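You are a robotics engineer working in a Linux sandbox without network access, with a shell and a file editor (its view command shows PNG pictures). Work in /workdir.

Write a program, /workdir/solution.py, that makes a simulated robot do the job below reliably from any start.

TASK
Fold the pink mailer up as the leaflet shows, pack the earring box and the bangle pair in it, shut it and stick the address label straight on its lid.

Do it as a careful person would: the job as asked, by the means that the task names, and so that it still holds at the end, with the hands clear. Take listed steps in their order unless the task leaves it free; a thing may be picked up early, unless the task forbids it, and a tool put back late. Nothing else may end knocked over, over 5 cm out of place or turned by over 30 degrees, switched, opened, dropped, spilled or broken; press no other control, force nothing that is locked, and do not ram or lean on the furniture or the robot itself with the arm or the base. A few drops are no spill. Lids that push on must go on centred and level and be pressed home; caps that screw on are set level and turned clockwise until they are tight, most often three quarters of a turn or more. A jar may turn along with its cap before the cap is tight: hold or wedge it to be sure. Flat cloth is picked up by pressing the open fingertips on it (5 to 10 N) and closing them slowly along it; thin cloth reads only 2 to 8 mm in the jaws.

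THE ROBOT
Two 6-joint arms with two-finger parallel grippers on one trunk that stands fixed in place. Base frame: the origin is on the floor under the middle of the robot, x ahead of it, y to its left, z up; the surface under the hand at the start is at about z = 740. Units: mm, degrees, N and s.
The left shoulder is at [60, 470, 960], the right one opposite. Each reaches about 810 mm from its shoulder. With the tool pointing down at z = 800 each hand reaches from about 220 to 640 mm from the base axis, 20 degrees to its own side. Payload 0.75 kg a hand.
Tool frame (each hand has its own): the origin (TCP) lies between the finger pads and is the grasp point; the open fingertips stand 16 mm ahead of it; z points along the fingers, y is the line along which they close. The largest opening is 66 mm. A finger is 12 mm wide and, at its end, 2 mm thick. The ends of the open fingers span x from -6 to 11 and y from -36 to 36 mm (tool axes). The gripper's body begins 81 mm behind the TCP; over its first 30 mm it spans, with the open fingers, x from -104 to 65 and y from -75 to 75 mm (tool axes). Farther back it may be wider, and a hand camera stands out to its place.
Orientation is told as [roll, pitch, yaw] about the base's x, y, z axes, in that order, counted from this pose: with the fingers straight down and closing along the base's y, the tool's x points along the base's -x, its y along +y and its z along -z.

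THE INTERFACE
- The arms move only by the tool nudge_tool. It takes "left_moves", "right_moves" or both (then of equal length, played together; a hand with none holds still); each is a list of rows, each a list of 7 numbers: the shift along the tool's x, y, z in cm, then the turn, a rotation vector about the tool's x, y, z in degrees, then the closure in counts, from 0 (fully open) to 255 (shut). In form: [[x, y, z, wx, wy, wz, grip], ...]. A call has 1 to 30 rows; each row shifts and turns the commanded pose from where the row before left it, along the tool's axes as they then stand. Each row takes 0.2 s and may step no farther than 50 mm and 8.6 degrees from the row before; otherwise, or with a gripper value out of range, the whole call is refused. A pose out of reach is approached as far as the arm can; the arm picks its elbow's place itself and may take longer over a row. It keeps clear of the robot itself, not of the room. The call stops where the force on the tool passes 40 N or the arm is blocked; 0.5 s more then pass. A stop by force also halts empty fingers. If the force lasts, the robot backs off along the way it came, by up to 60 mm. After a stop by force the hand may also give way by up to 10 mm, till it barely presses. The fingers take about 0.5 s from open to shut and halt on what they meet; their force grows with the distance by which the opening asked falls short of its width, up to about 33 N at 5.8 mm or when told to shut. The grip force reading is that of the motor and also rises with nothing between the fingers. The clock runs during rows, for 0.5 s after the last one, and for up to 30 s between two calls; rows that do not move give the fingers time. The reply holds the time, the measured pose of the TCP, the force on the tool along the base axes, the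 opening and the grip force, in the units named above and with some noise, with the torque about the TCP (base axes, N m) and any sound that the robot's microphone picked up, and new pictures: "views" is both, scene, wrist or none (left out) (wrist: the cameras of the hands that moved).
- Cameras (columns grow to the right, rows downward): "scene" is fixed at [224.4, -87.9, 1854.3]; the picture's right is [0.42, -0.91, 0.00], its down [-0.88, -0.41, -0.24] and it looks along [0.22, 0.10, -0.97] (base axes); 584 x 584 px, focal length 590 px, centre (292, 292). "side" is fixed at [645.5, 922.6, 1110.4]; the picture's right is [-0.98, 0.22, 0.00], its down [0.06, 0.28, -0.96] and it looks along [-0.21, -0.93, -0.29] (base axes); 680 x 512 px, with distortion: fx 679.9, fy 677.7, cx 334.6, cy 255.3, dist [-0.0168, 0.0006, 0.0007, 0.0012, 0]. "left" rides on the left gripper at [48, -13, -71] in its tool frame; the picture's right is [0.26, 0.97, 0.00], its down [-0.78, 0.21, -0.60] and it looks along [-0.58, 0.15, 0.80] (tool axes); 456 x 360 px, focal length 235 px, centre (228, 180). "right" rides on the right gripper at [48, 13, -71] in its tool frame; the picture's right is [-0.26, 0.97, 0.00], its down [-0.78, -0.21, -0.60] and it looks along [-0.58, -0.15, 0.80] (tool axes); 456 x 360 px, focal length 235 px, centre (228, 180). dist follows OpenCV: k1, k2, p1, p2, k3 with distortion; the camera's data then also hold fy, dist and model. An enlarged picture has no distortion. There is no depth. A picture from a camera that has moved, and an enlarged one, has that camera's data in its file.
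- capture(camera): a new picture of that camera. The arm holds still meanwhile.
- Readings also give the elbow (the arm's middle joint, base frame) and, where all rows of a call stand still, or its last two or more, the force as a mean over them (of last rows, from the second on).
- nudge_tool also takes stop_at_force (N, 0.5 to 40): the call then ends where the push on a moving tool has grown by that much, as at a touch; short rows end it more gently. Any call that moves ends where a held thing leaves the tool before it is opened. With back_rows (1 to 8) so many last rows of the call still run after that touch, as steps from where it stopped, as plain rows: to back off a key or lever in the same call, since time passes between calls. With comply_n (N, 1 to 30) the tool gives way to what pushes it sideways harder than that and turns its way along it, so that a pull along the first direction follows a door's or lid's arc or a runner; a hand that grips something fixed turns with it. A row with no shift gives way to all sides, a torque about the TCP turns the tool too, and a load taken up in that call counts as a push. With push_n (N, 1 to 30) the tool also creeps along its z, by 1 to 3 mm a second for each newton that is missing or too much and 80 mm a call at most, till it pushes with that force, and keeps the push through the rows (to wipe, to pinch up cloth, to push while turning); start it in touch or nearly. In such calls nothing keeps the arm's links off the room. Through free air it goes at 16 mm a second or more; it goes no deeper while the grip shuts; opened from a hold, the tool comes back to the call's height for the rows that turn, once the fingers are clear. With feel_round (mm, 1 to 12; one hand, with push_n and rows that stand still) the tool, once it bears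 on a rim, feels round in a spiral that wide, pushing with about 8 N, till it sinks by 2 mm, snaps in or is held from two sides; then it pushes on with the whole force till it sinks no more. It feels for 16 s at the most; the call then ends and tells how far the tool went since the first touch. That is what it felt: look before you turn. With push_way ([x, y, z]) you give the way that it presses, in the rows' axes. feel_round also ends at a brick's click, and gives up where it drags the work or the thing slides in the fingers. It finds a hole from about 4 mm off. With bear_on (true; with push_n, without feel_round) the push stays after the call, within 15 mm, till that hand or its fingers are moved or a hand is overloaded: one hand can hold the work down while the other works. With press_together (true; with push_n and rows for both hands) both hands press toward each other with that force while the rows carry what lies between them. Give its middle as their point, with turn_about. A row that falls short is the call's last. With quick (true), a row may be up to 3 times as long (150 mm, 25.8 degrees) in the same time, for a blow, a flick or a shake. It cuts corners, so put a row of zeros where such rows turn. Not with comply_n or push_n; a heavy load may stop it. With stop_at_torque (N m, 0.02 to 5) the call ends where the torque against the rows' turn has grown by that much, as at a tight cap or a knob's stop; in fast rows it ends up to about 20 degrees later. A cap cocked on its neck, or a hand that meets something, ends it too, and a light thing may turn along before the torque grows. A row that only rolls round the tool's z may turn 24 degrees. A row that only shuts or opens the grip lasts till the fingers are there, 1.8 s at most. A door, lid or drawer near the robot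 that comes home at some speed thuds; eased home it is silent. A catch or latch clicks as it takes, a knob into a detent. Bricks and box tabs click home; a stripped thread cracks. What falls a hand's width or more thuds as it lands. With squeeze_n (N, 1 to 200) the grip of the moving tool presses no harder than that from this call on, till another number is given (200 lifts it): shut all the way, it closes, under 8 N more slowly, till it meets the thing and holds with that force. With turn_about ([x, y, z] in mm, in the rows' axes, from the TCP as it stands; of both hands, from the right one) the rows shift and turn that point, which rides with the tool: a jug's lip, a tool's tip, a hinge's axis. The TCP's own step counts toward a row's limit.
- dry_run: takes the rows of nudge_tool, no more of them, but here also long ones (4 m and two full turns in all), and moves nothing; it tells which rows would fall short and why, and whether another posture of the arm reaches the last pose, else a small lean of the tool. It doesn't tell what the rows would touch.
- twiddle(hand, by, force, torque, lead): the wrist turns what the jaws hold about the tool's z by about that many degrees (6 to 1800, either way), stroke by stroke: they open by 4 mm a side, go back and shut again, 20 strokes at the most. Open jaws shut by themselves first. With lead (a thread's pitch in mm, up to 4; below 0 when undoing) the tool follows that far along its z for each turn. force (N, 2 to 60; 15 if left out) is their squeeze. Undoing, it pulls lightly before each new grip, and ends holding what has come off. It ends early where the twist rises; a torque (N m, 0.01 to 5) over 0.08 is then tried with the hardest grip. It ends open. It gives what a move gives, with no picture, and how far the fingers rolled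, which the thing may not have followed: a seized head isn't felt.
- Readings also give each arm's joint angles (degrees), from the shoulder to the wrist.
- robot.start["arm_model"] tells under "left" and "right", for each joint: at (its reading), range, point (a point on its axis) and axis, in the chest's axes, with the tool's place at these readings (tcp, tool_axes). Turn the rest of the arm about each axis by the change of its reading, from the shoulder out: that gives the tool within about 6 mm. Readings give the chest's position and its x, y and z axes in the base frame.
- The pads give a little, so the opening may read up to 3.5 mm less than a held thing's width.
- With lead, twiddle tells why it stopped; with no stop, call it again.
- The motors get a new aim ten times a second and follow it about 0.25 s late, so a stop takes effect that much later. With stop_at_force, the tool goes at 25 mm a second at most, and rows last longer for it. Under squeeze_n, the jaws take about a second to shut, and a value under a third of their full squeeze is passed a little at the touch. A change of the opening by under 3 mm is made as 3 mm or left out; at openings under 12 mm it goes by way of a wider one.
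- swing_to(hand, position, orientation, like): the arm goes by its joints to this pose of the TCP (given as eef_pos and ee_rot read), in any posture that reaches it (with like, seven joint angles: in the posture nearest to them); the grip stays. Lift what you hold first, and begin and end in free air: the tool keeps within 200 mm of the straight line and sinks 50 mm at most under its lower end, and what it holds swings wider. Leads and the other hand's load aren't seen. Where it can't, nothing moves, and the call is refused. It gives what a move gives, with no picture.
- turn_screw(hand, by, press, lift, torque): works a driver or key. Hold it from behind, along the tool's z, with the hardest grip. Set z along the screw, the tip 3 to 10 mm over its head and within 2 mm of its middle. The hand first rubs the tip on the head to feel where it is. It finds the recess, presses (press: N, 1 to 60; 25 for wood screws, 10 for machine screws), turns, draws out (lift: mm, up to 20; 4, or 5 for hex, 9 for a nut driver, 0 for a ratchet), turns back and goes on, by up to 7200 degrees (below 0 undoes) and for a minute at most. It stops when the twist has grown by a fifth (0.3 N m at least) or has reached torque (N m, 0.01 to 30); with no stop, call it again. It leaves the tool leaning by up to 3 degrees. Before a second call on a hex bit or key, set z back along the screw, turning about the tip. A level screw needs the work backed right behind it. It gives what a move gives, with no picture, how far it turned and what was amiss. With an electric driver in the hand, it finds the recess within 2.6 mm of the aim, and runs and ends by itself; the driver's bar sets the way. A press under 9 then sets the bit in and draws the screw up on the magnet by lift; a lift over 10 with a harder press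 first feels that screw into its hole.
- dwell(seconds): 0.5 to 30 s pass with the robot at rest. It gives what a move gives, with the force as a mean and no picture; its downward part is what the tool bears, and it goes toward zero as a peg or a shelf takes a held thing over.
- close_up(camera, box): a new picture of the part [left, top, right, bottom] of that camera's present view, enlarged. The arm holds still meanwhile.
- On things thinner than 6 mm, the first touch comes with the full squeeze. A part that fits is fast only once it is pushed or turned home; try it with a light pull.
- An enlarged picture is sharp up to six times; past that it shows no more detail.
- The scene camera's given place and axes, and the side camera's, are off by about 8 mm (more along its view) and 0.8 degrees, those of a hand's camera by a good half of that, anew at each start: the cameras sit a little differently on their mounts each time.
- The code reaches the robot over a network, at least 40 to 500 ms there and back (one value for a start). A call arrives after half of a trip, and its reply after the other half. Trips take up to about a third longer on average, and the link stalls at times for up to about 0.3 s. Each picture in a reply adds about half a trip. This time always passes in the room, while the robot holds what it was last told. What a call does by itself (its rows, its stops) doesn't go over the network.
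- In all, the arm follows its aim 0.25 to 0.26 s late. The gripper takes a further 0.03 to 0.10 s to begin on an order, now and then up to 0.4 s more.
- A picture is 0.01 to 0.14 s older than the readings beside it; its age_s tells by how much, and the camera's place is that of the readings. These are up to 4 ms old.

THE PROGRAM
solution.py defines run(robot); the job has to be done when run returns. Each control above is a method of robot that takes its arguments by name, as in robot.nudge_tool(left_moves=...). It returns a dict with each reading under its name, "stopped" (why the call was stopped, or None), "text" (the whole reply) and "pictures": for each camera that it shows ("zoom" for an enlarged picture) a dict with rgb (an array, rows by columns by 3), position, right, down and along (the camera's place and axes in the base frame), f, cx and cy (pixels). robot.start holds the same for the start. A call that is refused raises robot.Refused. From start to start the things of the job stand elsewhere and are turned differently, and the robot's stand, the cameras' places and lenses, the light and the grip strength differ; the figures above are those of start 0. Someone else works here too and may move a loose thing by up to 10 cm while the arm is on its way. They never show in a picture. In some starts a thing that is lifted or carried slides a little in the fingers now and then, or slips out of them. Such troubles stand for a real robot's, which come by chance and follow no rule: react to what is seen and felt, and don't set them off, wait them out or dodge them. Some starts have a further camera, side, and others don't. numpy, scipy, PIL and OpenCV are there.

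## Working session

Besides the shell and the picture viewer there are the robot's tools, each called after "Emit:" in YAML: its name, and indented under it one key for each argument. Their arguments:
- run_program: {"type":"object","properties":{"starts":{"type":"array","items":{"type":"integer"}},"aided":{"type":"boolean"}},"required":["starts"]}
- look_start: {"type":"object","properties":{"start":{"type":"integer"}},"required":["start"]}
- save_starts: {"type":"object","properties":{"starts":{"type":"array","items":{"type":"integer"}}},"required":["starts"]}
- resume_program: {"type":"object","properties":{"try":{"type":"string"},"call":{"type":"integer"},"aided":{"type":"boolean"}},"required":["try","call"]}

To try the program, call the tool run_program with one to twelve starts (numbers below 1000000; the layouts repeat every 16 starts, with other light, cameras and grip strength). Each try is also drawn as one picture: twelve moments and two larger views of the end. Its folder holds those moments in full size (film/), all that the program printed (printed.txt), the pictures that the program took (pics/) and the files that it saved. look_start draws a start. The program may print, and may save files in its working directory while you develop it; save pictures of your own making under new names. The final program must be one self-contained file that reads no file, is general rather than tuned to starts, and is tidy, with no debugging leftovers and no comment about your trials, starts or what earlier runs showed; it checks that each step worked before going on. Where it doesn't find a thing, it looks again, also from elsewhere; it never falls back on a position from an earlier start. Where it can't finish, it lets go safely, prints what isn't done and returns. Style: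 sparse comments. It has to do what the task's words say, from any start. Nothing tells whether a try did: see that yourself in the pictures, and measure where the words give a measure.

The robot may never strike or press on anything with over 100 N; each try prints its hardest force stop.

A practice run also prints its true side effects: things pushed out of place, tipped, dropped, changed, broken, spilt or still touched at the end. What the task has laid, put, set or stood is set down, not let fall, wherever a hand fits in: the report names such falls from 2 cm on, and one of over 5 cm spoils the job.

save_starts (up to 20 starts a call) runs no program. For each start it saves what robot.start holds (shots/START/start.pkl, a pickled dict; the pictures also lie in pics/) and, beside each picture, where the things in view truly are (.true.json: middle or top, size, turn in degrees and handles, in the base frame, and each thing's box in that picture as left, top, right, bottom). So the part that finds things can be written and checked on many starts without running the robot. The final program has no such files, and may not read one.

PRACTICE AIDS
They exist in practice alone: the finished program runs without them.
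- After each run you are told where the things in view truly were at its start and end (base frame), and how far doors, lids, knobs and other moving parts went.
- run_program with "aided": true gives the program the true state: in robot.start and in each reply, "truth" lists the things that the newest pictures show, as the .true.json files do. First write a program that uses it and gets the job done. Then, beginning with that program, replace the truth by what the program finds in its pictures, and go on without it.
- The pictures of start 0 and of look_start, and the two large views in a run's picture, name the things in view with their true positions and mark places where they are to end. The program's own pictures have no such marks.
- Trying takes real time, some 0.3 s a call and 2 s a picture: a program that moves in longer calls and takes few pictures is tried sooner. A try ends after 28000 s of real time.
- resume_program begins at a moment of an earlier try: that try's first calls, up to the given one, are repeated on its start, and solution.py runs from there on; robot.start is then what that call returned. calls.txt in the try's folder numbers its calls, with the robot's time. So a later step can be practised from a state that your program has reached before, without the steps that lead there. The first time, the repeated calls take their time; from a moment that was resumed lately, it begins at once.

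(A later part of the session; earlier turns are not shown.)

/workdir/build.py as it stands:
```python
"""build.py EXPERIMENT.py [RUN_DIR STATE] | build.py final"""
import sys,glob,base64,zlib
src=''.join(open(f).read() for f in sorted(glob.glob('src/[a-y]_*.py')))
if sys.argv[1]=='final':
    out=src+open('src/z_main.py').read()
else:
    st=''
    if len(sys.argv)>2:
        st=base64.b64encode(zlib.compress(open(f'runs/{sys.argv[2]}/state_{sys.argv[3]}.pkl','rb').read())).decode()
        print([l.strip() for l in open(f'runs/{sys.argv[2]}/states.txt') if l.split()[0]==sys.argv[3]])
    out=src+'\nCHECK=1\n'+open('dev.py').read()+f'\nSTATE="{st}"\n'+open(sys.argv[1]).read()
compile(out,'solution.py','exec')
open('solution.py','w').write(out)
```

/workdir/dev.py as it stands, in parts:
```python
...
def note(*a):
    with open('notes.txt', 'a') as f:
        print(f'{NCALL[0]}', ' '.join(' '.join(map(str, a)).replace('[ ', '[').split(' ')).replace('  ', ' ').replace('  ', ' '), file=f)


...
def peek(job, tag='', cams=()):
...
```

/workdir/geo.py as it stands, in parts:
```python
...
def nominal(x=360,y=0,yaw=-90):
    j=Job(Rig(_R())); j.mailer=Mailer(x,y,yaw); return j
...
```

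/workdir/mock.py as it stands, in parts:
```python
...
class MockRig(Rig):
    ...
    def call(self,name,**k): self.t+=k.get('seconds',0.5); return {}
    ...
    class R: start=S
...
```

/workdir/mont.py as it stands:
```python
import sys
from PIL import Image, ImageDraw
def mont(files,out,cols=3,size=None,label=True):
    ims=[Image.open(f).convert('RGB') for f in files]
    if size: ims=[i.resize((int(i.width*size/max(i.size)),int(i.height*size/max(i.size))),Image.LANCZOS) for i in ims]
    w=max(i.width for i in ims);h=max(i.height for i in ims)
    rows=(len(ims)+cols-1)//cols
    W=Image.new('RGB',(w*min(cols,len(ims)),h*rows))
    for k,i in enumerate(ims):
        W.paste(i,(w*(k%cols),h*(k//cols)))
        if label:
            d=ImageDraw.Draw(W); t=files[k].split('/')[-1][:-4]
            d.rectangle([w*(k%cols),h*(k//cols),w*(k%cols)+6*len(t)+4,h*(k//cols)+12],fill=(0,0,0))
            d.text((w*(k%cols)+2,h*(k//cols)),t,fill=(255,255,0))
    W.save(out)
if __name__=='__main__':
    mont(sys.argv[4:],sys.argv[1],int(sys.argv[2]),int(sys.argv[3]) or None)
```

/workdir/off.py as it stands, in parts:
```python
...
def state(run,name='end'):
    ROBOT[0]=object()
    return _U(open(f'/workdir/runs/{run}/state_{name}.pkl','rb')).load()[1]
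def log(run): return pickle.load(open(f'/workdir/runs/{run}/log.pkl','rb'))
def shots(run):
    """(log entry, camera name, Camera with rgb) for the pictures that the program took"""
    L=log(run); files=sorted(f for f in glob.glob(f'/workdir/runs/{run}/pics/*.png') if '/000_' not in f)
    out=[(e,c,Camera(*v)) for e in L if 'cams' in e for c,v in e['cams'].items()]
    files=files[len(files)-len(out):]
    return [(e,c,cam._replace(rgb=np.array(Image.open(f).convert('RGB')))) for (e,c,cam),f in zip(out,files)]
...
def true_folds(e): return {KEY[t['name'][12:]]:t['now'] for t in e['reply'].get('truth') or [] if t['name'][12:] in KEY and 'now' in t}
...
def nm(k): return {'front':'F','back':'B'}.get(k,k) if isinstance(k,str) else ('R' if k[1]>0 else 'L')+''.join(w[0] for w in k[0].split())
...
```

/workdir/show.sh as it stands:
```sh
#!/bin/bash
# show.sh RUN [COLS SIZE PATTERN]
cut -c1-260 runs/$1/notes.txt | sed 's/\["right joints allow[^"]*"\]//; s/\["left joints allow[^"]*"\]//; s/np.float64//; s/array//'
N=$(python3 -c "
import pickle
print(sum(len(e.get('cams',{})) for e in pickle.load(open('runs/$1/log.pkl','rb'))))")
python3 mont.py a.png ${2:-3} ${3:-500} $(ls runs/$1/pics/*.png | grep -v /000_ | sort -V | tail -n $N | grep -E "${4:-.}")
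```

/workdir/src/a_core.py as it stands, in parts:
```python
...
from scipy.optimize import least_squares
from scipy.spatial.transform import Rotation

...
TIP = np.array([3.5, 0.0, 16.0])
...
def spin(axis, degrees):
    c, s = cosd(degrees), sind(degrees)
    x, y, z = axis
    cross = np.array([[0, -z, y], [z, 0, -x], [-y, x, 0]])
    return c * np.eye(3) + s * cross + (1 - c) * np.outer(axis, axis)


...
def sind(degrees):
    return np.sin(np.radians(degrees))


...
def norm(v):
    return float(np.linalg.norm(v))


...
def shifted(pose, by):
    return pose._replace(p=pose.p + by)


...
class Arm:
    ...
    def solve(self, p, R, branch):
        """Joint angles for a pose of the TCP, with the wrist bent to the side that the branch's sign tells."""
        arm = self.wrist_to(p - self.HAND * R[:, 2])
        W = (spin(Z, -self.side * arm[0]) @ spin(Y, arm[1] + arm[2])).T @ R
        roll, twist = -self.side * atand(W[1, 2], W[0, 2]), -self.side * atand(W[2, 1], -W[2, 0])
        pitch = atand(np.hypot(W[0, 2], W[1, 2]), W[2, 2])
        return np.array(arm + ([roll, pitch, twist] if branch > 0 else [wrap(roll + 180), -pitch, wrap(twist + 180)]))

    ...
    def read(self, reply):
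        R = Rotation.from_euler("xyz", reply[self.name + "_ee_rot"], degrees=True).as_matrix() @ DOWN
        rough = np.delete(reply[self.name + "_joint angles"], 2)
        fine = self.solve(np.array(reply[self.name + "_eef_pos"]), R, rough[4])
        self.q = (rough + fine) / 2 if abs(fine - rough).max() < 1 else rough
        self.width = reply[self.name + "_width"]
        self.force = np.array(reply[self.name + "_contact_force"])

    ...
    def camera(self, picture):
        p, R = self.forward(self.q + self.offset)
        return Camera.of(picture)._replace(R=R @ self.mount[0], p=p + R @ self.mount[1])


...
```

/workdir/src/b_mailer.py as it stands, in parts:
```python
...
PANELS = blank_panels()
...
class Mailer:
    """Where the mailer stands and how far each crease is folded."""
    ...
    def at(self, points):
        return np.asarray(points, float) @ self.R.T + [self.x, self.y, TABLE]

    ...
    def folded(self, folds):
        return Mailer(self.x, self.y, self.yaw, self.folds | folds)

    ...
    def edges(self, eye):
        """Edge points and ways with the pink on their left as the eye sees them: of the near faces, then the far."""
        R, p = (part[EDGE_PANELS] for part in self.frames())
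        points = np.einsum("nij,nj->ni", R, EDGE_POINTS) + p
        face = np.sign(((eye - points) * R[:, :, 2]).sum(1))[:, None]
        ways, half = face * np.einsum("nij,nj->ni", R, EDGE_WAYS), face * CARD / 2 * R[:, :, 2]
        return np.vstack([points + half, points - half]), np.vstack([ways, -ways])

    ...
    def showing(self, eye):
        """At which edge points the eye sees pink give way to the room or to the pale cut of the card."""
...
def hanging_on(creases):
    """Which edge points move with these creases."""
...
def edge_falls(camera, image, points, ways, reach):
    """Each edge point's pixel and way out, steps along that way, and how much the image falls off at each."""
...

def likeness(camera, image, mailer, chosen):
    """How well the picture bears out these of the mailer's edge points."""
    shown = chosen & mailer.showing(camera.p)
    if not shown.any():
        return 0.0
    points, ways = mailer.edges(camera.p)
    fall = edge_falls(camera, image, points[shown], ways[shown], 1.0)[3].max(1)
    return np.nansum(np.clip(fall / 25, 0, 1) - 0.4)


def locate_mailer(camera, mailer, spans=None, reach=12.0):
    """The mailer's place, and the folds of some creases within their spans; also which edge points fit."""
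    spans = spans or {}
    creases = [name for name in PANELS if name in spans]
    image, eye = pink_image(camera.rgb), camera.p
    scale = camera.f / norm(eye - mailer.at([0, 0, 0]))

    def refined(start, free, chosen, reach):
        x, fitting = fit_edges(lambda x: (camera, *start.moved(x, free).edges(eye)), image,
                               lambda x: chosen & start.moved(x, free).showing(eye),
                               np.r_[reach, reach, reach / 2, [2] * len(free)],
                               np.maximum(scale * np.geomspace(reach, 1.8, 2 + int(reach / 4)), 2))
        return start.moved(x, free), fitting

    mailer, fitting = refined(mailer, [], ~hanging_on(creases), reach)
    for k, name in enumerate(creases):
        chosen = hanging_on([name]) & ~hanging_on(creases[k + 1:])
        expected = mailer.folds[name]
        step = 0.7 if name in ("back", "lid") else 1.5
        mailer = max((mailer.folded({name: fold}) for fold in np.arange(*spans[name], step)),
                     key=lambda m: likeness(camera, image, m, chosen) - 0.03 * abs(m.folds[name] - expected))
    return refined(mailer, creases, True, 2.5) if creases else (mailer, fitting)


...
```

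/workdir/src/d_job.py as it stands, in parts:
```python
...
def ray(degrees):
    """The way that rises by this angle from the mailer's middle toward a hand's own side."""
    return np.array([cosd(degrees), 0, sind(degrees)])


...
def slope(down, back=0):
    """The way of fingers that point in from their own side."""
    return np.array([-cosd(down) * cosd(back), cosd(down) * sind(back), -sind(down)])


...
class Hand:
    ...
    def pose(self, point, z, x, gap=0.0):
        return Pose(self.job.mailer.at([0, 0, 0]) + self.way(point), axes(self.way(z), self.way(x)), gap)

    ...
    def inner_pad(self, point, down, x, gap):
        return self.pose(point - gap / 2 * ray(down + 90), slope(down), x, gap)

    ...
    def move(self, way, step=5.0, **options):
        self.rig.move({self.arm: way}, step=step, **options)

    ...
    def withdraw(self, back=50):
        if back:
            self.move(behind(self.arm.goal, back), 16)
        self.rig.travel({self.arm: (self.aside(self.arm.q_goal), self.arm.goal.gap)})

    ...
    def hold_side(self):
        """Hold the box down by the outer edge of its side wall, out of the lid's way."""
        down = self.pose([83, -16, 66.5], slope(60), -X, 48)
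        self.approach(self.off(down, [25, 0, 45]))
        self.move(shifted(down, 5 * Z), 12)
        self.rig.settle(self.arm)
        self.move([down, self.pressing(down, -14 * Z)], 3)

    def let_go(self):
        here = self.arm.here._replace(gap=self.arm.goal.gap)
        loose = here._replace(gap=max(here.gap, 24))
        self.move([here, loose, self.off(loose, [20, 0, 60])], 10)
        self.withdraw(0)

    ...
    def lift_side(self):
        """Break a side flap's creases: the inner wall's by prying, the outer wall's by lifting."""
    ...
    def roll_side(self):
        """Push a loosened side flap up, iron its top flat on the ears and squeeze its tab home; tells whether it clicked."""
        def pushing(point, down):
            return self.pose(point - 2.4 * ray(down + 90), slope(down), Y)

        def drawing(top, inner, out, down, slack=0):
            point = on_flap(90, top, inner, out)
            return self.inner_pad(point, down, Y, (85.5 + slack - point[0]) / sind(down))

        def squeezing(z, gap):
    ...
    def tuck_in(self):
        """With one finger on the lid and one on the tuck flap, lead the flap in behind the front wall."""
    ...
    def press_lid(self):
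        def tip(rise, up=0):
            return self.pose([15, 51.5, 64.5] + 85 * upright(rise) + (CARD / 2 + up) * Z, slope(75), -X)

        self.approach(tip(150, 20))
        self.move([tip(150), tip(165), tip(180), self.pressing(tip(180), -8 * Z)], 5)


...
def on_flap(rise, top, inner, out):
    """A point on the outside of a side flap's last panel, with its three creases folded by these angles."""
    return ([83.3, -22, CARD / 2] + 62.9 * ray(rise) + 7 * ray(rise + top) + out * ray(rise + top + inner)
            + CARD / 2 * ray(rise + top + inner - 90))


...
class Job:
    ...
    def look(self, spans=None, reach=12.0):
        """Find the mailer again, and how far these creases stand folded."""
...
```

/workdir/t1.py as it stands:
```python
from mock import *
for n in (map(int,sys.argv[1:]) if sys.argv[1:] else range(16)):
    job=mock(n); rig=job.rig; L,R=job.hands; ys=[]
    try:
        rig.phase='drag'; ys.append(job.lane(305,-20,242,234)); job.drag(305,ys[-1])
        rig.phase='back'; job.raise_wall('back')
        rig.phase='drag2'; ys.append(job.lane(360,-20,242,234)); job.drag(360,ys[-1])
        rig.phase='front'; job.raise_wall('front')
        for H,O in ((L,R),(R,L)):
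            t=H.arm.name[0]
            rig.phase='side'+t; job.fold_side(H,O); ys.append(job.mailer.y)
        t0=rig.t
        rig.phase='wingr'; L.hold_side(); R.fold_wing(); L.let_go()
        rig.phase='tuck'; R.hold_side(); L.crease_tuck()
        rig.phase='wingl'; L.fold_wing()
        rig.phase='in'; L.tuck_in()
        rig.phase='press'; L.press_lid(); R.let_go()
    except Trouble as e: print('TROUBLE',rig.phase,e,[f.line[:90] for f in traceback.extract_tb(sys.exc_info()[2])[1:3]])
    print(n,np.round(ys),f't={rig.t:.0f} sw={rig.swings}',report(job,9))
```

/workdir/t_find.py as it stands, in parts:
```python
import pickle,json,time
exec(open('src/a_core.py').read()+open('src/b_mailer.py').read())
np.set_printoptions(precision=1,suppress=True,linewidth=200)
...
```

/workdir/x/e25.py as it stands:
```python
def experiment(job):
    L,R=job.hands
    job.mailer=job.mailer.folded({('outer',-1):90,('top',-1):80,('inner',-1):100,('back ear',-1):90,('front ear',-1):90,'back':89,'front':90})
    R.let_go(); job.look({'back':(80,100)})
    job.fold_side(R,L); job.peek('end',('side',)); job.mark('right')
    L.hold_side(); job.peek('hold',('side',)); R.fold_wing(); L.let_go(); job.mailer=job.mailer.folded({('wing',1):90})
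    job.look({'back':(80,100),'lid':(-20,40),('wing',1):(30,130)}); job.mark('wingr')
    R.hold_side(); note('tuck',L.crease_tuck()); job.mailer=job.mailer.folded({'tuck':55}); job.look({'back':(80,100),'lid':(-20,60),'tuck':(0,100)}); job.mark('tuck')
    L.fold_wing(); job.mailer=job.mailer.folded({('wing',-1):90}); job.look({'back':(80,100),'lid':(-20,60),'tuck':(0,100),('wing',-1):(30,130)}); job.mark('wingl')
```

View /workdir/a.png

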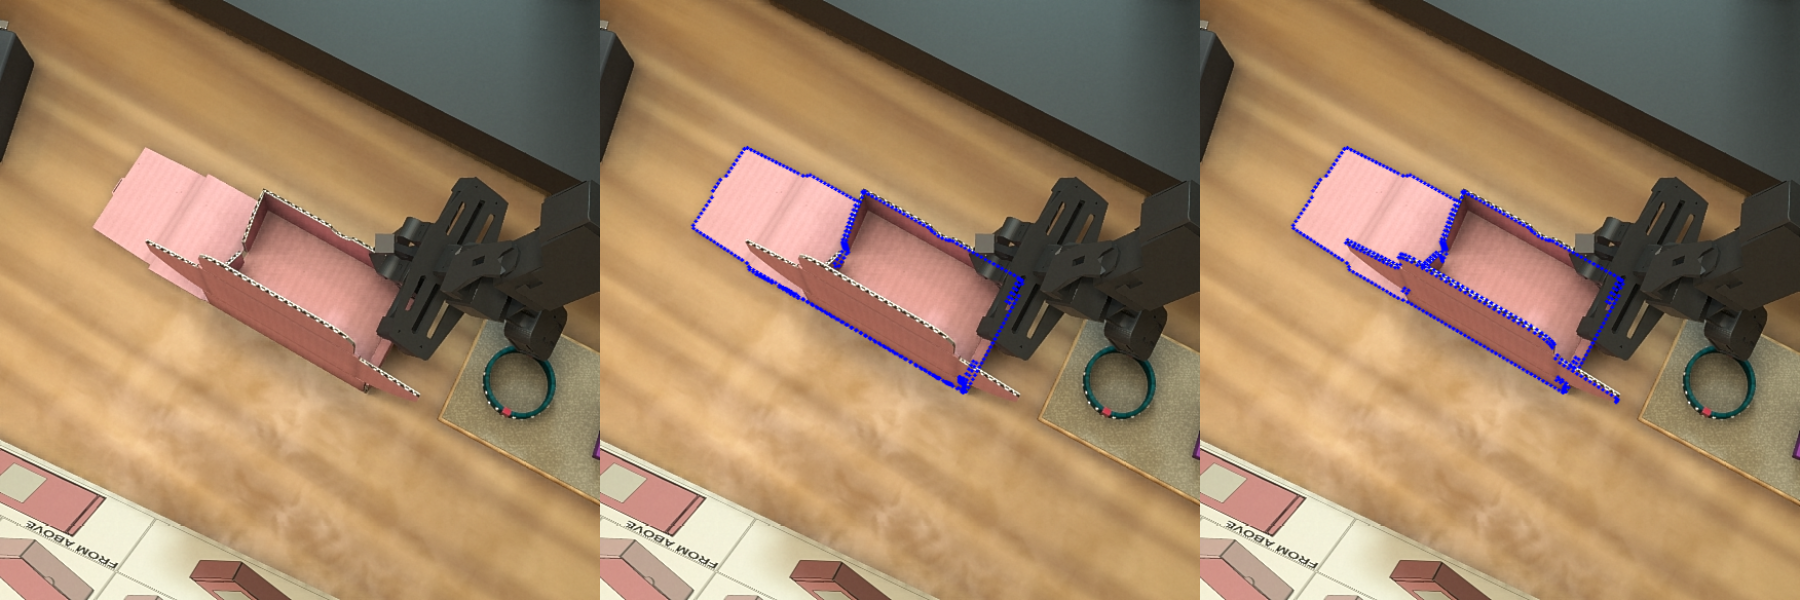

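```bash
cd /workdir && python3 - <<'EOF'
s=open('src/b_mailer.py').read()
a=s.index("def likeness("); b=s.index("def locate_mailer(")
s=s[:a]+'''def likeness(camera, image, mailer, chosen):
    """How well the picture bears out these of the mailer's edge points; those that it shows at one place count as one."""
    shown = chosen & mailer.showing(camera.p)
    if not shown.any():
        return 0.0
    points, ways = mailer.edges(camera.p)
    pixels, out, _, fall = edge_falls(camera, image, points[shown], ways[shown], 1.0)
    places = np.hstack([pixels * norm(camera.p - mailer.at([0, 0, 0])) / camera.f, 3 * out])
    crowd = np.clip(1 - cdist(places, places) / 4, 0, 1).sum(1)
    return np.nansum((np.clip(fall.max(1) / 25, 0, 1) - 0.4) / crowd)


'''+s[b:]
s=s.replace("chosen = hanging_on([name]) & ~hanging_on(creases[k + 1:])","chosen = ~hanging_on(creases[k + 1:])")
open('src/b_mailer.py','w').write(s)
s=open('src/a_core.py').read()
s=s.replace("from scipy.spatial.transform","from scipy.spatial.distance import cdist\nfrom scipy.spatial.transform")
open('src/a_core.py','w').write(s)
EOF
cat > t9.py <<'EOF'
from off import *
import re
def cases(run,name='end'):
    job=state(run,name); looks={}
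    for l in open(f'runs/{run}/notes.txt'):
        m=re.match(r'(\d+) look (\S+) (\S+) (\S+) n=\d+(.*)',l)
        if m: looks[int(m[1])]=(float(m[2]),float(m[3]),float(m[4]),m[5])
    F={}; inv={nm(k):k for k in PANELS}; S={e['n']:cam for e,c,cam in shots(run) if c=='zoom'}
    for e in log(run):
        if 'reply' not in e: continue
        if e.get('cams'): F|=true_folds(e)
        if e['n'] in looks and looks[e['n']][3].strip():
            x,y,yaw,sp=looks[e['n']]
            yield e['n'],S[e['n']],Mailer(x+1.5,y-2,yaw+.5,dict(F)),[inv[t.split('=')[0]] for t in sp.split()],sp
SP={'back':(60,100),'front':(0,125),'lid':(-20,60),'tuck':(0,100)}
if __name__=='__main__':
  for run in sys.argv[1:]:
    for n,cam,m,names,old in cases(run):
        t=time.time()
        spans={k:SP.get(k,(-30,130)) for k in names}
        f,fit=locate_mailer(cam,m.folded({k:85 for k in names if k not in('lid',)}),spans)
        print(run,n,old,'|',' '.join(f'{nm(k)}={f.folds[k]:.0f}({m.folds[k]:.0f})' for k in names),len(fit),f'{time.time()-t:.1f}s')
EOF
python3 t9.py 032_start3 032_start4 033_start4 038_start4
```

```text
032_start3 82  B=87 | B=87(87) 282 0.4s
032_start3 114  F=89 | F=89(88) 328 0.5s
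032_start4 85  B=87 | B=87(86) 358 0.4s
032_start4 123  F=87 | F=89(88) 336 0.5s
032_start4 151  B=77 Lbe=83 Lfe=87 | B=77(76) Lbe=84(83) Lfe=86(85) 271 1.5s
033_start4 183  B=84 | B=83(84) 198 0.4s
033_start4 212  B=82 Rbe=40 Rfe=98 | B=82(82) Rbe=19(18) Rfe=99(97) 238 1.7s
038_start4 197  B=89 | B=89(88) 230 0.4s
038_start4 211  B=83 | B=89(89) 278 0.4s
038_start4 229  B=83 Rbe=-3 Rfe=98 | B=91(90) Rbe=96(95) Rfe=97(96) 288 1.6s
038_start4 238  B=83 Rbe=-4 Rfe=97 | B=90(90) Rbe=97(96) Rfe=97(96) 289 1.5s
038_start4 247  B=83 Rbe=-3 Rfe=98 | B=90(90) Rbe=100(99) Rfe=97(96) 281 1.6s
038_start4 256  B=83 Rbe=-3 Rfe=98 | B=90(90) Rbe=100(99) Rfe=98(96) 282 1.6s
```

```bash
cd /workdir && cat > t10.py <<'EOF'
from geo import *
for y in (-95,-60,-20,20,40,80):
    j=nominal(360,y); H=j.left; arm=H.arm; out=[]
    for (x,z,e) in [(196,61,74),(150,75,66),(118,78,58),(78,84,58),(76,58,60),(75,43,66),(68,37,75),(80,13,90)]:
        P=H.pose([x,-22,z],slope(e),Y)
        out.append(np.round(arm.solve(P.p-P.R@TIP,P.R,1)[3:]).astype(int))
    print(y,*out)
for back in (-20,-10,10,20):
  for y in (-95,-20,40,80):
    j=nominal(360,y); H=j.left; arm=H.arm; out=[]
    for (x,z,e) in [(196,61,74),(150,75,66),(118,78,58),(78,84,58),(76,58,60),(75,43,66),(68,37,75),(80,13,90)]:
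        P=H.pose([x,-22,z],spin(X,back)@slope(e),Y)
        out.append(np.round(arm.solve(P.p-P.R@TIP,P.R,1)[3:]).astype(int))
    print(back,y,*out)
EOF
python3 t10.py
```

```text
-95 [  17   39 -144] [  27   36 -150] [  41   31 -161] [  35   34 -152] [  33   33 -150] [  22   37 -140] [  10   49 -128] [   0   68 -120]
-60 [  19   37 -149] [  30   34 -156] [  45   31 -169] [  39   32 -159] [  37   31 -158] [  26   34 -146] [  12   45 -132] [   0   61 -121]
-20 [  21   35 -156] [  33   33 -163] [  49   31 -177] [  44   31 -167] [  43   29 -167] [  30   32 -153] [  14   41 -136] [   0   55 -124]
20 [  24   34 -163] [  36   33 -171] [ 53  31 175] [  48   31 -176] [  48   29 -176] [  34   30 -162] [  16   37 -142] [   0   50 -127]
40 [  24   34 -167] [  37   33 -175] [ 54  32 171] [  50   32 -180] [ 50  29 180] [  36   29 -166] [  17   36 -145] [   0   48 -128]
80 [  26   34 -175] [ 39  34 177] [ 55  34 164] [ 53  33 173] [ 54  30 171] [  41   29 -175] [  20   33 -152] [   0   44 -132]
-20 -95 [  29   61 -157] [  37   58 -161] [  46   54 -169] [  44   55 -162] [  43   55 -161] [  36   60 -153] [  26   71 -140] [  16   92 -127]
-20 -20 [  29   59 -166] [  38   57 -171] [  48   53 -180] [  47   54 -173] [  46   52 -173] [  38   55 -164] [  28   63 -150] [  16   76 -136]
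-20 40 [  28   58 -174] [  37   57 -179] [ 48  54 173] [ 48  54 179] [ 47  52 179] [  40   54 -172] [  29   59 -158] [  15   69 -142]
-20 80 [  26   59 -179] [ 36  58 176] [ 47  56 168] [ 48  55 173] [ 47  53 174] [  40   53 -178] [  29   57 -163] [  14   65 -146]
-10 -95 [  24   50 -152] [  33   47 -156] [  44   43 -165] [  40   45 -158] [  38   44 -157] [  30   48 -148] [  19   60 -135] [   9   78 -125]
-10 -20 [  26   47 -162] [  36   45 -168] [  48   42 -178] [  45   43 -170] [  44   41 -170] [  35   44 -160] [  22   52 -145] [   9   65 -131]
-10 40 [  26   47 -171] [  37   46 -177] [ 50  43 173] [ 48  43 180] [ 48  41 180] [  38   42 -170] [  24   47 -153] [   9   58 -137]
-10 80 [  26   47 -177] [ 37  46 177] [ 50  45 167] [ 49  44 174] [ 49  42 174] [  40   41 -176] [  25   46 -159] [   9   54 -141]
10 -95 [   4   28 -130] [  16   24 -137] [  35   19 -154] [  26   23 -142] [  23   22 -139] [   9   27 -126] [  -2   40 -116] [ -10   59 -111]
10 -20 [  12   23 -144] [  28   21 -156] [  54   18 -179] [  42   19 -164] [  41   17 -163] [  19   20 -141] [   0   31 -122] [ -12   47 -112]
10 40 [  20   21 -160] [  39   20 -174] [ 65  21 163] [ 56  19 177] [ 58  17 175] [  33   16 -160] [   4   25 -130] [ -13   39 -114]
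10 80 [  26   21 -173] [ 45  22 175] [ 68  23 154] [ 62  21 166] [ 66  18 162] [  44   16 -175] [   8   21 -137] [ -14   35 -116]
20 -95 [ -22   19 -101] [ -11   15 -109] [  17    8 -134] [   3   12 -117] [  -5   12 -109] [-16  19 -99] [-20  34 -97] [ -23   54 -100]
20 -20 [ -19   12 -110] [   7    8 -132] [ 81   7 157] [  38    7 -157] [  31    4 -150] [ -16   10 -103] [-24  24 -96] [-27  42 -97]
20 40 [  -2    7 -134] [  48    7 -179] [102  11 130] [ 83   8 153] [103   6 133] [   2    4 -125] [-28  17 -96] [-32  34 -94]
20 80 [  26    6 -169] [ 70   9 153] [103  15 123] [ 95  11 136] [115   9 117] [ 86   2 146] [-30  12 -97] [-36  30 -93]
```

```bash
cd /workdir && cat > t10.py <<'EOF'
from geo import *
for k in (1,-1):
  for y in (-95,-20,40,80):
    j=nominal(360,y); H=j.left; arm=H.arm; out=[]
    for (x,z,e) in [(196,61,74),(150,75,66),(118,78,58),(78,84,58),(76,58,60),(75,43,66),(68,37,75),(80,13,90)]:
        P=H.pose([x,-22,z],slope(e),spin(slope(e),k*0.55*(90-e))@Y)
        out.append(np.round(arm.solve(P.p-P.R@TIP,P.R,1)[3:]).astype(int))
    print(k,y,*out,np.round(P.R[:,0],2))
EOF
python3 t10.py
```

```text
1 -95 [  17   39 -135] [  26   36 -136] [  40   31 -143] [  34   34 -134] [  33   33 -134] [  22   38 -127] [  10   49 -120] [   0   68 -120] [ 1.  0. -0.]
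1 -20 [  21   35 -147] [  33   33 -150] [  49   31 -159] [  44   31 -150] [  43   29 -150] [  30   32 -140] [  14   41 -128] [   0   55 -124] [ 1.  0. -0.]
1 40 [  24   34 -158] [  37   33 -162] [  54   32 -171] [  50   32 -162] [  50   29 -163] [  36   29 -153] [  17   36 -137] [   0   48 -128] [ 1.  0. -0.]
1 80 [  26   34 -166] [  39   34 -169] [  55   34 -178] [  52   33 -170] [  53   30 -172] [  40   29 -161] [  20   33 -143] [   0   44 -132] [ 1.  0. -0.]
-1 -95 [  17   39 -153] [  27   36 -163] [  41   31 -179] [  35   34 -170] [  33   33 -167] [  22   37 -153] [  10   49 -136] [   0   68 -120] [ 1.  0. -0.]
-1 -20 [  21   35 -165] [  33   33 -177] [ 50  31 165] [ 44  31 175] [ 43  29 176] [  30   32 -167] [  14   41 -145] [   0   55 -124] [ 1.  0. -0.]
-1 40 [  25   34 -176] [ 37  33 172] [ 54  32 153] [ 50  32 162] [ 50  29 163] [  37   29 -179] [  17   36 -153] [   0   48 -128] [ 1.  0. -0.]
-1 80 [ 26  34 176] [ 39  34 164] [ 55  34 146] [ 53  33 155] [ 54  30 155] [ 41  29 172] [  20   33 -160] [   0   44 -132] [ 1.  0. -0.]
```

```bash
cd /workdir && python3 - <<'EOF'
s=open('src/d_job.py').read()
s=s.replace('''        def pushing(point, down):
            return self.pose(point - 2.4 * ray(down + 90), slope(down), Y)

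        def drawing(top, inner, out, down, slack=0):
            point = on_flap(90, top, inner, out)
            return self.inner_pad(point, down, Y, (85.5 + slack - point[0]) / sind(down))
''','''        def askew(down):
            return spin(slope(down), (90 - down) / 2) @ Y

        def pushing(point, down):
            return self.pose(point - 2.4 * ray(down + 90), slope(down), askew(down))

        def drawing(top, inner, out, down, slack=0):
            point = on_flap(90, top, inner, out)
            return self.inner_pad(point, down, askew(down), (85.5 + slack - point[0]) / sind(down))
''')
open('src/d_job.py','w').write(s)
e=open('x/e25.py').read()
a=e.index("    job.mailer=job.mailer.folded({('outer',-1)"); b=e.index("    L.hold_side()")
e=e[:a]+'''    job.mailer=job.mailer.folded({'back':90,('back ear',1):99})
    note(R.lift_side()); job.peek('lifted',('side',)); job.mark('liftedr'); ok=R.roll_side(); note('rolled',ok)
    if not ok: return
    L.let_go(); job.mailer=job.mailer.folded({('outer',1):90,('top',1):80,('inner',1):100,('back ear',1):90,('front ear',1):90}); job.look({'back':(80,95),'lid':(-15,15)}); job.mark('right')
'''+e[b:]
open('x/e25.py','w').write(e)
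EOF
python3 build.py x/e25.py 038_start4 end; (nohup python3 t1.py 15 5 11 14 > m1.txt 2>&1 &)
```

```text
['end 256']
```

Emit:
resume_program:
  try: "038_start4"
  call: 256
  aided: true

```text
start 4: the program ran to its end; ended at 746 s after 89 calls; force stops 0; side effects: mailer right roll is still touched; picture: runs/039_start4/film.png
truly, at the start (base frame, mm): pink mailer middle [250.0, -43.0, 741.0], turned -66.0 degrees; earring box middle [342.0, 339.0, 760.0], turned 7.0 degrees; pink mailer inside top [254.0, -41.0, 743.0], turned -66.0 degrees; bangle pair middle [344.0, 234.0, 761.0], turned 1.0 degrees; address label middle [310.0, -379.0, 815.0], turned -73.0 degrees; pink mailer right back ear middle [367.0, -103.0, 741.0], turned to 0.0 degrees (shut 90.0, open 0.0); pink mailer right outer wall middle [297.0, -148.0, 741.0], turned to -0.0 degrees (shut 90.0, open 0.0); pink mailer right wall top middle [312.0, -180.0, 741.0], turned to -0.0 degrees (shut 90.0, open 0.0); pink mailer right inner wall middle [326.0, -211.0, 741.0], turned to -0.0 degrees (shut 90.0, open 0.0); pink mailer back wall middle [326.0, -9.0, 741.0], turned to -0.0 degrees (shut 90.0, open 0.0); pink mailer right lid wing middle [439.0, -62.0, 741.0], turned to 0.0 degrees (shut 90.0, open 0.0); pink mailer right front ear middle [218.0, -170.0, 741.0], turned to -0.0 degrees (shut 90.0, open 0.0); pink mailer lid middle [400.0, 24.0, 741.0], turned to -0.0 degrees (shut 90.0, open 0.0); pink mailer front wall middle [175.0, -77.0, 741.0], turned to 0.0 degrees (shut 90.0, open 0.0); pink mailer left back ear middle [283.0, 84.0, 741.0], turned to 0.0 degrees (shut 90.0, open 0.0); pink mailer left outer wall middle [203.0, 62.0, 741.0], turned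 to -0.0 degrees (shut 90.0, open 0.0)
truly, at the end (base frame, mm): pink mailer middle [363.0, 37.0, 743.0], turned -91.0 degrees; earring box middle [342.0, 339.0, 760.0], turned 7.0 degrees; pink mailer inside top [367.0, 37.0, 744.0], turned -91.0 degrees; bangle pair middle [344.0, 234.0, 761.0], turned 1.0 degrees; address label middle [310.0, -379.0, 815.0], turned -73.0 degrees; pink mailer right wall top middle [362.0, -44.0, 805.0], turned to 81.3 degrees (shut 90.0, open 0.0); pink mailer right outer wall middle [362.0, -47.0, 773.0], turned to 89.6 degrees (shut 90.0, open 0.0); pink mailer right front ear middle [333.0, -43.0, 772.0], turned to 90.0 degrees (shut 90.0, open 0.0); pink mailer right inner wall middle [362.0, -40.0, 775.0], turned to 98.0 degrees (shut 90.0, open 0.0); pink mailer right lid wing middle [392.0, -36.0, 855.0], turned to 94.1 degrees (shut 90.0, open 0.0); pink mailer right back ear middle [391.0, -44.0, 772.0], turned to 90.0 degrees (shut 90.0, open 0.0); pink mailer front wall middle [311.0, 38.0, 774.0], turned to 89.8 degrees (shut 90.0, open 0.0); pink mailer lid middle [416.0, 34.0, 856.0], turned to -1.0 degrees (shut 90.0, open 0.0); pink mailer back wall middle [415.0, 36.0, 775.0], turned to 89.4 degrees (shut 90.0, open 0.0); pink mailer tuck flap middle [394.0, 34.0, 920.0], turned to 59.6 degrees (shut 90.0, open 0.0); pink mailer left lid wing middle [394.0, 105.0, 858.0], turned to 94.4 degrees (shut 90.0, open 0.0)
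truly, parts that move: pink mailer right back ear turns from 90 (shut) to 0 (open) degrees: 0 at the start, -13.2 to 165.9 on the way, 90 at the end; pink mailer right outer wall turns from 90 (shut) to 0 (open) degrees: -0 at the start, -0 to 90.6 on the way, 89.6 at the end; pink mailer right wall top turns from 90 (shut) to 0 (open) degrees: -0 at the start, -0.1 to 98.3 on the way, 81.3 at the end; pink mailer right inner wall turns from 90 (shut) to 0 (open) degrees: -0 at the start, -0 to 109.1 on the way, 98 at the end; pink mailer back wall turns from 90 (shut) to 0 (open) degrees: -0 at the start, -0 to 90.4 on the way, 89.4 at the end; pink mailer right lid wing turns from 90 (shut) to 0 (open) degrees: 0 at the start, 0 to 172 on the way, 94.1 at the end; pink mailer right front ear turns from 90 (shut) to 0 (open) degrees: -0 at the start, -17.2 to 165 on the way, 90 at the end; pink mailer lid turns from 90 (shut) to 0 (open) degrees: -0 at the start, -1.6 to 7.1 on the way, -1 at the end
```

```bash
cd /workdir && ./show.sh 039_start4 4 400 zoom | sed 's/Lbe=[0-9]* Lfe=[0-9]* Li=[0-9]*//; s/Lo=90 Lt=80//' | cut -c1-200; cat m1.txt
```

```text
268 side pinched L [-33.5 -53.9 47.3] miss [7.4 5.6 14.6] w 2.6 F [2 0 14] | R [158.8 -23.7 41.5] miss [-7.2 -1.7 2.9] w 2.1 F [-9 2 0] 
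270 True
270 lifted L [-32.7 -54.3 46.9] miss [8.2 5.2 14.2] w 2.6 F [1 0 15] | R [150.9 -22.4 145.2] miss [0.1 -0.4 0.9] w 29.9 F [-2 2 -1] 
271  truth: B=90 F=90 Li=99 Lw=1  Rfe=96 Ri=18 Rt=1 | [-5.3 -3.9 2. ] 2 0
275 ironed R [74.1 -23.3 44.9] miss [-1.5 3.2 5.6] w 34.8 F [2 -1 4] 
276  truth: F=90   Rbe=96 Rfe=96 Ri=37 Ro=90 Rt=98 | [-6.3 -3.9 1. ] 2 0
278 low L [-33.4 -53.9 47. ] miss [7.6 5.5 14.3] w 2.6 F [1 0 15] | R [68.6 -17.5 16.2] miss [-0.9 1.5 5.2] w 31.2 F [5 -1 5] 
279  truth: B=90 F=90 Li=99  Rbe=90 Rfe=90 Ri=59 Ro=89 Rt=98 | [-6.4 -2.9 1. ] 2 0
280 squeezed R [79.3 -17.2 16.6] miss [-0.7 1.8 3.6] w 8.3 F [-5 2 0] 
281  truth: B=90 F=90 Li=99  Rbe=90 Rfe=90 Ri=109 Ro=90 Rt=71 | [-6.4 -2.9 2. ] 2 0
283 eased R [79.5 -17.5 16.8] miss [1. 1.5 3.8] w 13.8 F [2 -1 1] 
284  truth: B=90 F=90 Li=99  Rbe=90 Rfe=90 Ri=102 Ro=90 Rt=77 | [-6.4 -2.9 2. ] 2 0
285 squeezed R [79.5 -17.8 16.9] miss [-0.5 1.2 3.9] w 8.3 F [-3 1 -1] 
286  truth: B=90 F=90 Li=99  Rbe=90 Rfe=90 Ri=102 Ro=90 Rt=78 | [-6.4 -2.9 2. ] 2 0
288 eased R [79.2 -17.5 17.4] miss [0.7 1.5 4.4] w 13.8 F [2 -1 0] 
289  truth: B=90 F=90 Li=99  Rbe=90 Rfe=90 Ri=99 Ro=90 Rt=80 | [-6.4 -2.9 2. ] 2 0
290  SOUND ['heard: click']
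290 squeezed R [79.3 -17.5 17.5] miss [-0.7 1.5 4.5] w 8.3 F [-4 1 0] ['heard: click']
291  truth: B=90 F=90 Li=99  Rbe=90 Rfe=90 Ri=100 Ro=90 Rt=81 | [-6.4 -2.9 2. ] 2 0
292 eased R [80.2 -18. 15.9] miss [1.7 1. 2.9] w 13.8 F [3 -2 0] 
293  truth: B=90 F=90 Li=99  Rbe=90 Rfe=90 Ri=99 Ro=90 Rt=81 | [-6.4 -2.9 2. ] 2 0
295 rolled True
298 look 366 31 -91.1 n=230 B=91 lid=-1
298  truth: Li=99 Lw=1  Ro=90 Rt=81 | [-6. -3.4 1. ] 1 0
304 hold L [-85.7 -16.8 62.6] miss [5.6 8.5 13.7] w 47.3 F [-1 2 15] 
305  truth: B=90 F=90 Lfe=90 Li=99 Lw=1  | [-6. -3.4 2. ] 1 0
310 wing 85 L [-86.6 -17.1 62.4] miss [4.7 8.3 13.6] w 47.6 F [-3 1 17] | R [83.3 45.8 123.8] miss [5.6 4.8 1.3] w 65.8 F [4 -1 2] 
311  truth: Lfe=90 Li=99 Lw=1  lid=4 Rbe=90 Ri=99 Rw=74 Ro=90 Rt=81 | [-4.9 -5.3 4. ] 0 2
312 wing flat R [43.1 48.2 123.6] miss [3.6 3. 1.1] w 7.0 F [2 -2 2] 
313  truth: Lfe=90 Li=99 Lw=1  lid=1 Rbe=90 Ri=98 Rw=172 Rt=81 | [-5. -4.3 3. ] 0 1
319 look 365 31 -91.4 n=213 B=92 lid=-2 Rw=97
319  truth: Li=99 Lw=1  Rw=94 Ro=90 Rt=81 | [-5.4 -3.3 1. ] 0 0
328 tuck over L [-55.5 19.7 148.1] miss [1.5 -3.5 -1.1] w 2.1 F [-1 -4 2] | R [81.6 -15.8 69.2] miss [-12.1 9.4 24.3] w 47.8 F [1 1 20] 
329  truth: F=90 Lw=-8 Lt=80 lid=2 Rbe=90 Rfe=90 Ri=98 Rw=94 Ro=90 Rt=81 tuck=117 | [-6.4 -2.4 3. ] 0 1
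333 tuck True
334 look 366 31 -91.8 n=147 B=88 lid=3 tuck=56
334  truth: B=90 F=90 Lt=80 Rbe=90 Rfe=90 Ri=98 Rw=94 Ro=90 Rt=81 tuck=60 | [-6.1 -3.2 2. ] 1 0
338 wing 85 L [-84. 52.2 123.1] miss [-6.3 8.6 0.8] w 65.3 F [-3 0 0] | R [83. -15.4 69.1] miss [-11.2 9.9 24.2] w 47.3 F [5 -1 24] 
339  truth: Li=99 Lw=65  lid=7 Rbe=91 Rfe=91 Ri=98 Rw=94 Ro=90 Rt=81 | [-6.1 -4.2 4. ] 1 2
340 wing flat L [-41.1 50.2 120.7] miss [-1.7 2.4 -1.7] w 9.1 F [-3 -3 2] 
341  truth: Li=99 Lw=172 Lt=80 Rbe=91 Rfe=91 Ri=98 Rw=94 Ro=90 Rt=81 tuck=60 | [-6.1 -3.2 4. ] 1 2
345 look 366 32 -91.6 n=126 B=91 lid=-5 tuck=60 Lw=100
345  truth: B=89 F=90 Lw=94 lid=-1 Rbe=90 Rfe=90 Ri=98 Rw=94 Ro=90 Rt=81 tuck=60 | [-4.8 -3. 3. ] 1 1
TROUBLE sider the right wrist would have to flip ['', '']
15 [ -82. -135.  -80.] t=418 sw=10 sidel: L sing=7
5 [17. 17. 17. 80.] t=568 sw=10 front: R feeder=2
11 [10. 26. 26. 80.] t=568 sw=10 front: R feeder=9, R label=9 | wingr: R feeder=-2
14 [-20.  39.  39.  80.] t=570 sw=10 front: R feeder=8, R label=8 | sider: R sing=8 | wingr: R feeder=-5
```

View /workdir/a.png

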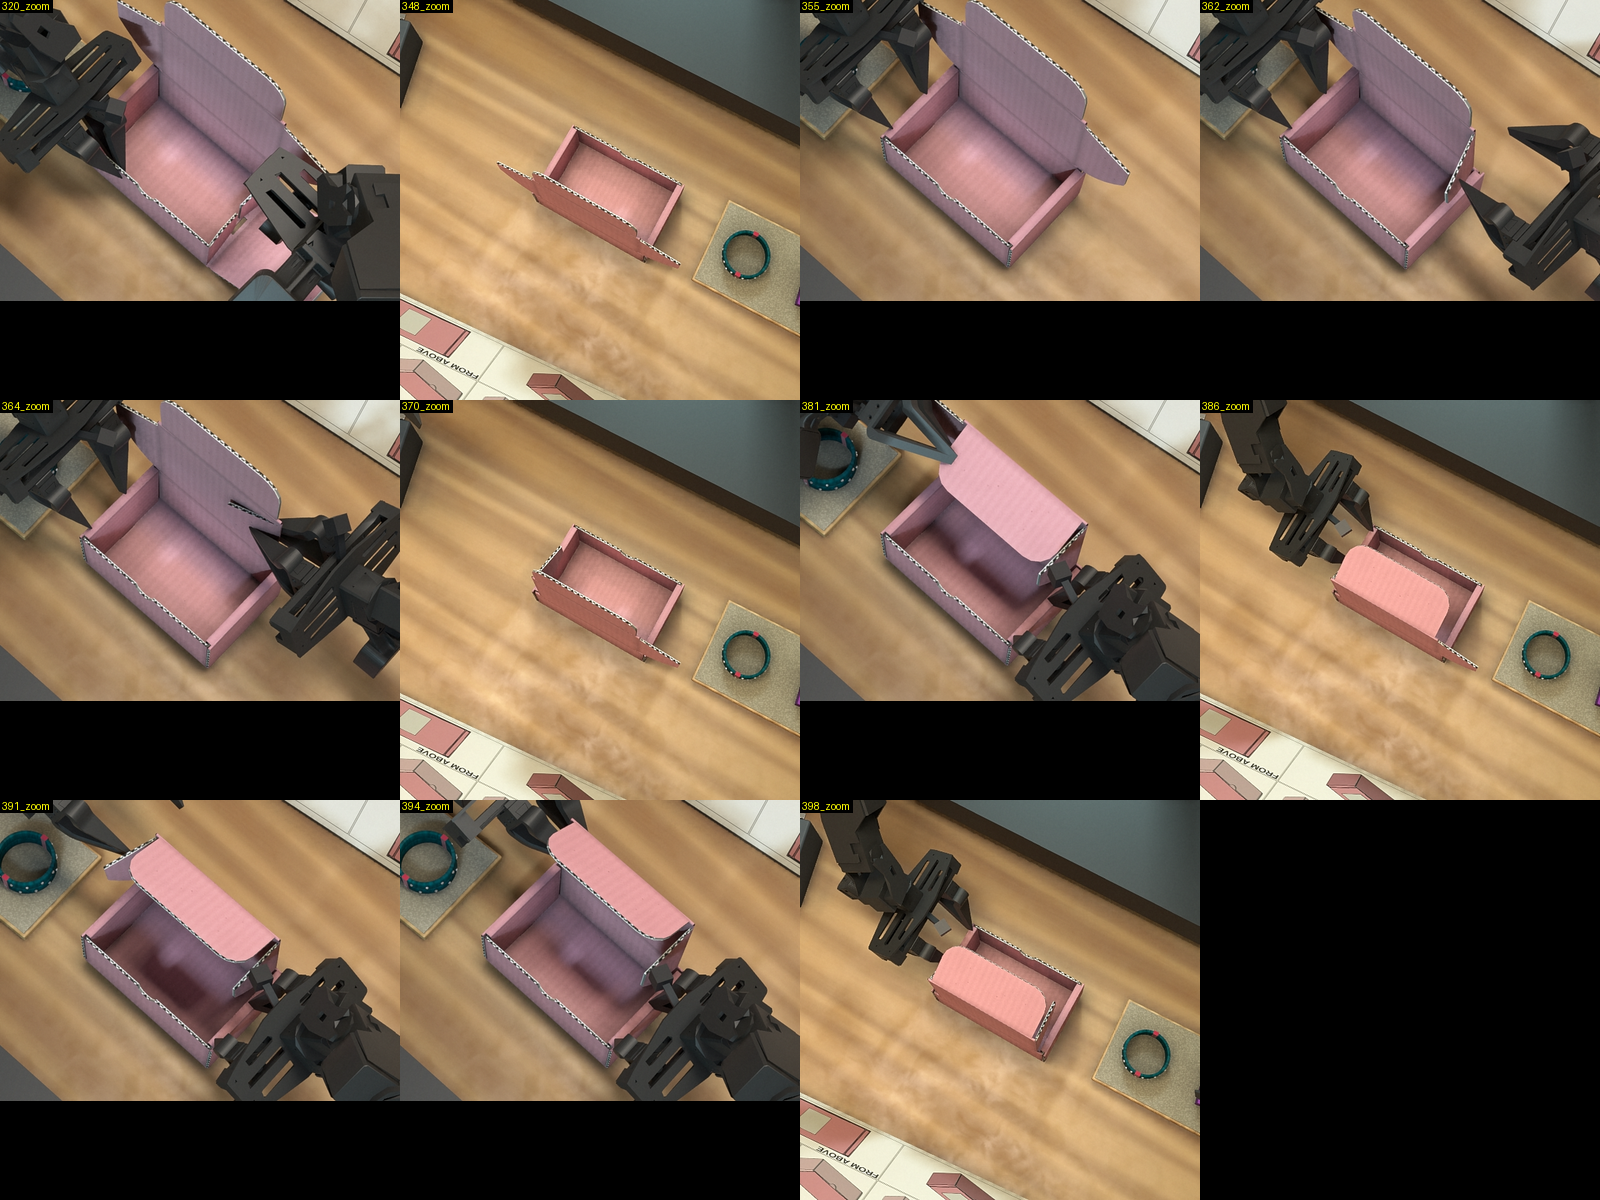

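```bash
cd /workdir && cat > x/e26.py <<'EOF'
def experiment(job):
    L,R=job.hands
    job.mailer=job.mailer.folded({'back':89.5,'lid':-1})
    L.tuck_in(); job.mark('in'); L.press_lid(); job.peek('pressed',('side',)); job.rig.call('dwell',seconds=10); L.move(shifted(L.arm.here,40*Z)._replace(gap=0),10); job.peek('off',('side',))
    L.withdraw(0); R.let_go(); job.mailer=job.mailer.folded({'lid':88,'tuck':92}); job.look({'lid':(40,100)}); job.peek('end',('side',))
EOF
python3 build.py x/e26.py 039_start4 wingl
```

```text
['wingl 345']
```

Emit:
resume_program:
  try: "039_start4"
  call: 345
  aided: true

```text
start 4: the program ran to its end; ended at 795 s after 22 calls; force stops 0; side effects: mailer lid is still touched; mailer flap is still touched; picture: runs/040_start4/film.png
truly, at the start (base frame, mm): pink mailer middle [250.0, -43.0, 741.0], turned -66.0 degrees; earring box middle [342.0, 339.0, 760.0], turned 7.0 degrees; pink mailer inside top [254.0, -41.0, 743.0], turned -66.0 degrees; bangle pair middle [344.0, 234.0, 761.0], turned 1.0 degrees; address label middle [310.0, -379.0, 815.0], turned -73.0 degrees; pink mailer right back ear middle [367.0, -103.0, 741.0], turned to 0.0 degrees (shut 90.0, open 0.0); pink mailer right outer wall middle [297.0, -148.0, 741.0], turned to -0.0 degrees (shut 90.0, open 0.0); pink mailer right wall top middle [312.0, -180.0, 741.0], turned to -0.0 degrees (shut 90.0, open 0.0); pink mailer right inner wall middle [326.0, -211.0, 741.0], turned to -0.0 degrees (shut 90.0, open 0.0); pink mailer back wall middle [326.0, -9.0, 741.0], turned to -0.0 degrees (shut 90.0, open 0.0); pink mailer right lid wing middle [439.0, -62.0, 741.0], turned to 0.0 degrees (shut 90.0, open 0.0); pink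 mailer right front ear middle [218.0, -170.0, 741.0], turned to -0.0 degrees (shut 90.0, open 0.0); pink mailer lid middle [400.0, 24.0, 741.0], turned to -0.0 degrees (shut 90.0, open 0.0); pink mailer front wall middle [175.0, -77.0, 741.0], turned to 0.0 degrees (shut 90.0, open 0.0); pink mailer left back ear middle [283.0, 84.0, 741.0], turned to 0.0 degrees (shut 90.0, open 0.0); pink mailer left outer wall middle [203.0, 62.0, 741.0], turned to -0.0 degrees (shut 90.0, open 0.0)
truly, at the end (base frame, mm): pink mailer middle [345.0, 356.0, 849.0], turned -35.0 degrees; earring box middle [342.0, 339.0, 760.0], turned 7.0 degrees; pink mailer inside top [347.0, 359.0, 850.0], turned -35.0 degrees; bangle pair middle [344.0, 234.0, 761.0], turned 1.0 degrees; address label middle [310.0, -379.0, 815.0], turned -73.0 degrees; pink mailer lid middle [383.0, 414.0, 956.0], turned to -8.3 degrees (shut 90.0, open 0.0); pink mailer left lid wing middle [310.0, 438.0, 960.0], turned to 86.9 degrees (shut 90.0, open 0.0); pink mailer tuck flap middle [374.0, 404.0, 992.0], turned to 130.1 degrees (shut 90.0, open 0.0); pink mailer back wall middle [376.0, 401.0, 877.0], turned to 89.1 degrees (shut 90.0, open 0.0); pink mailer left wall top middle [281.0, 407.0, 911.0], turned to 80.3 degrees (shut 90.0, open 0.0); pink mailer left inner wall middle [283.0, 402.0, 881.0], turned to 99.0 degrees (shut 90.0, open 0.0); pink mailer left outer wall middle [277.0, 406.0, 879.0], turned to 89.6 degrees (shut 90.0, open 0.0); pink mailer right lid wing middle [427.0, 356.0, 963.0], turned to 94.0 degrees (shut 90.0, open 0.0); pink mailer front wall middle [317.0, 316.0, 885.0], turned to 89.8 degrees (shut 90.0, open 0.0); pink mailer right wall top middle [413.0, 315.0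, 915.0], turned to 81.5 degrees (shut 90.0, open 0.0); pink mailer right back ear middle [428.0, 336.0, 879.0], turned to 89.4 degrees (shut 90.0, open 0.0)
truly, parts that move: pink mailer right back ear turns from 90 (shut) to 0 (open) degrees: 0 at the start, 0 to 99 on the way, 89.4 at the end; pink mailer right outer wall turns from 90 (shut) to 0 (open) degrees: -0 at the start, -0 to 90.6 on the way, 89.7 at the end; pink mailer right wall top turns from 90 (shut) to 0 (open) degrees: -0 at the start, -0.1 to 98.3 on the way, 81.5 at the end; pink mailer right inner wall turns from 90 (shut) to 0 (open) degrees: -0 at the start, -0 to 109.1 on the way, 97.8 at the end; pink mailer back wall turns from 90 (shut) to 0 (open) degrees: -0 at the start, -0 to 91.2 on the way, 89.1 at the end; pink mailer right lid wing turns from 90 (shut) to 0 (open) degrees: 0 at the start, 0 to 172 on the way, 94 at the end; pink mailer right front ear turns from 90 (shut) to 0 (open) degrees: -0 at the start, -0 to 96.4 on the way, 90.2 at the end; pink mailer lid turns from 90 (shut) to 0 (open) degrees: -0 at the start, -16.3 to 23.2 on the way, -8.3 at the end
```

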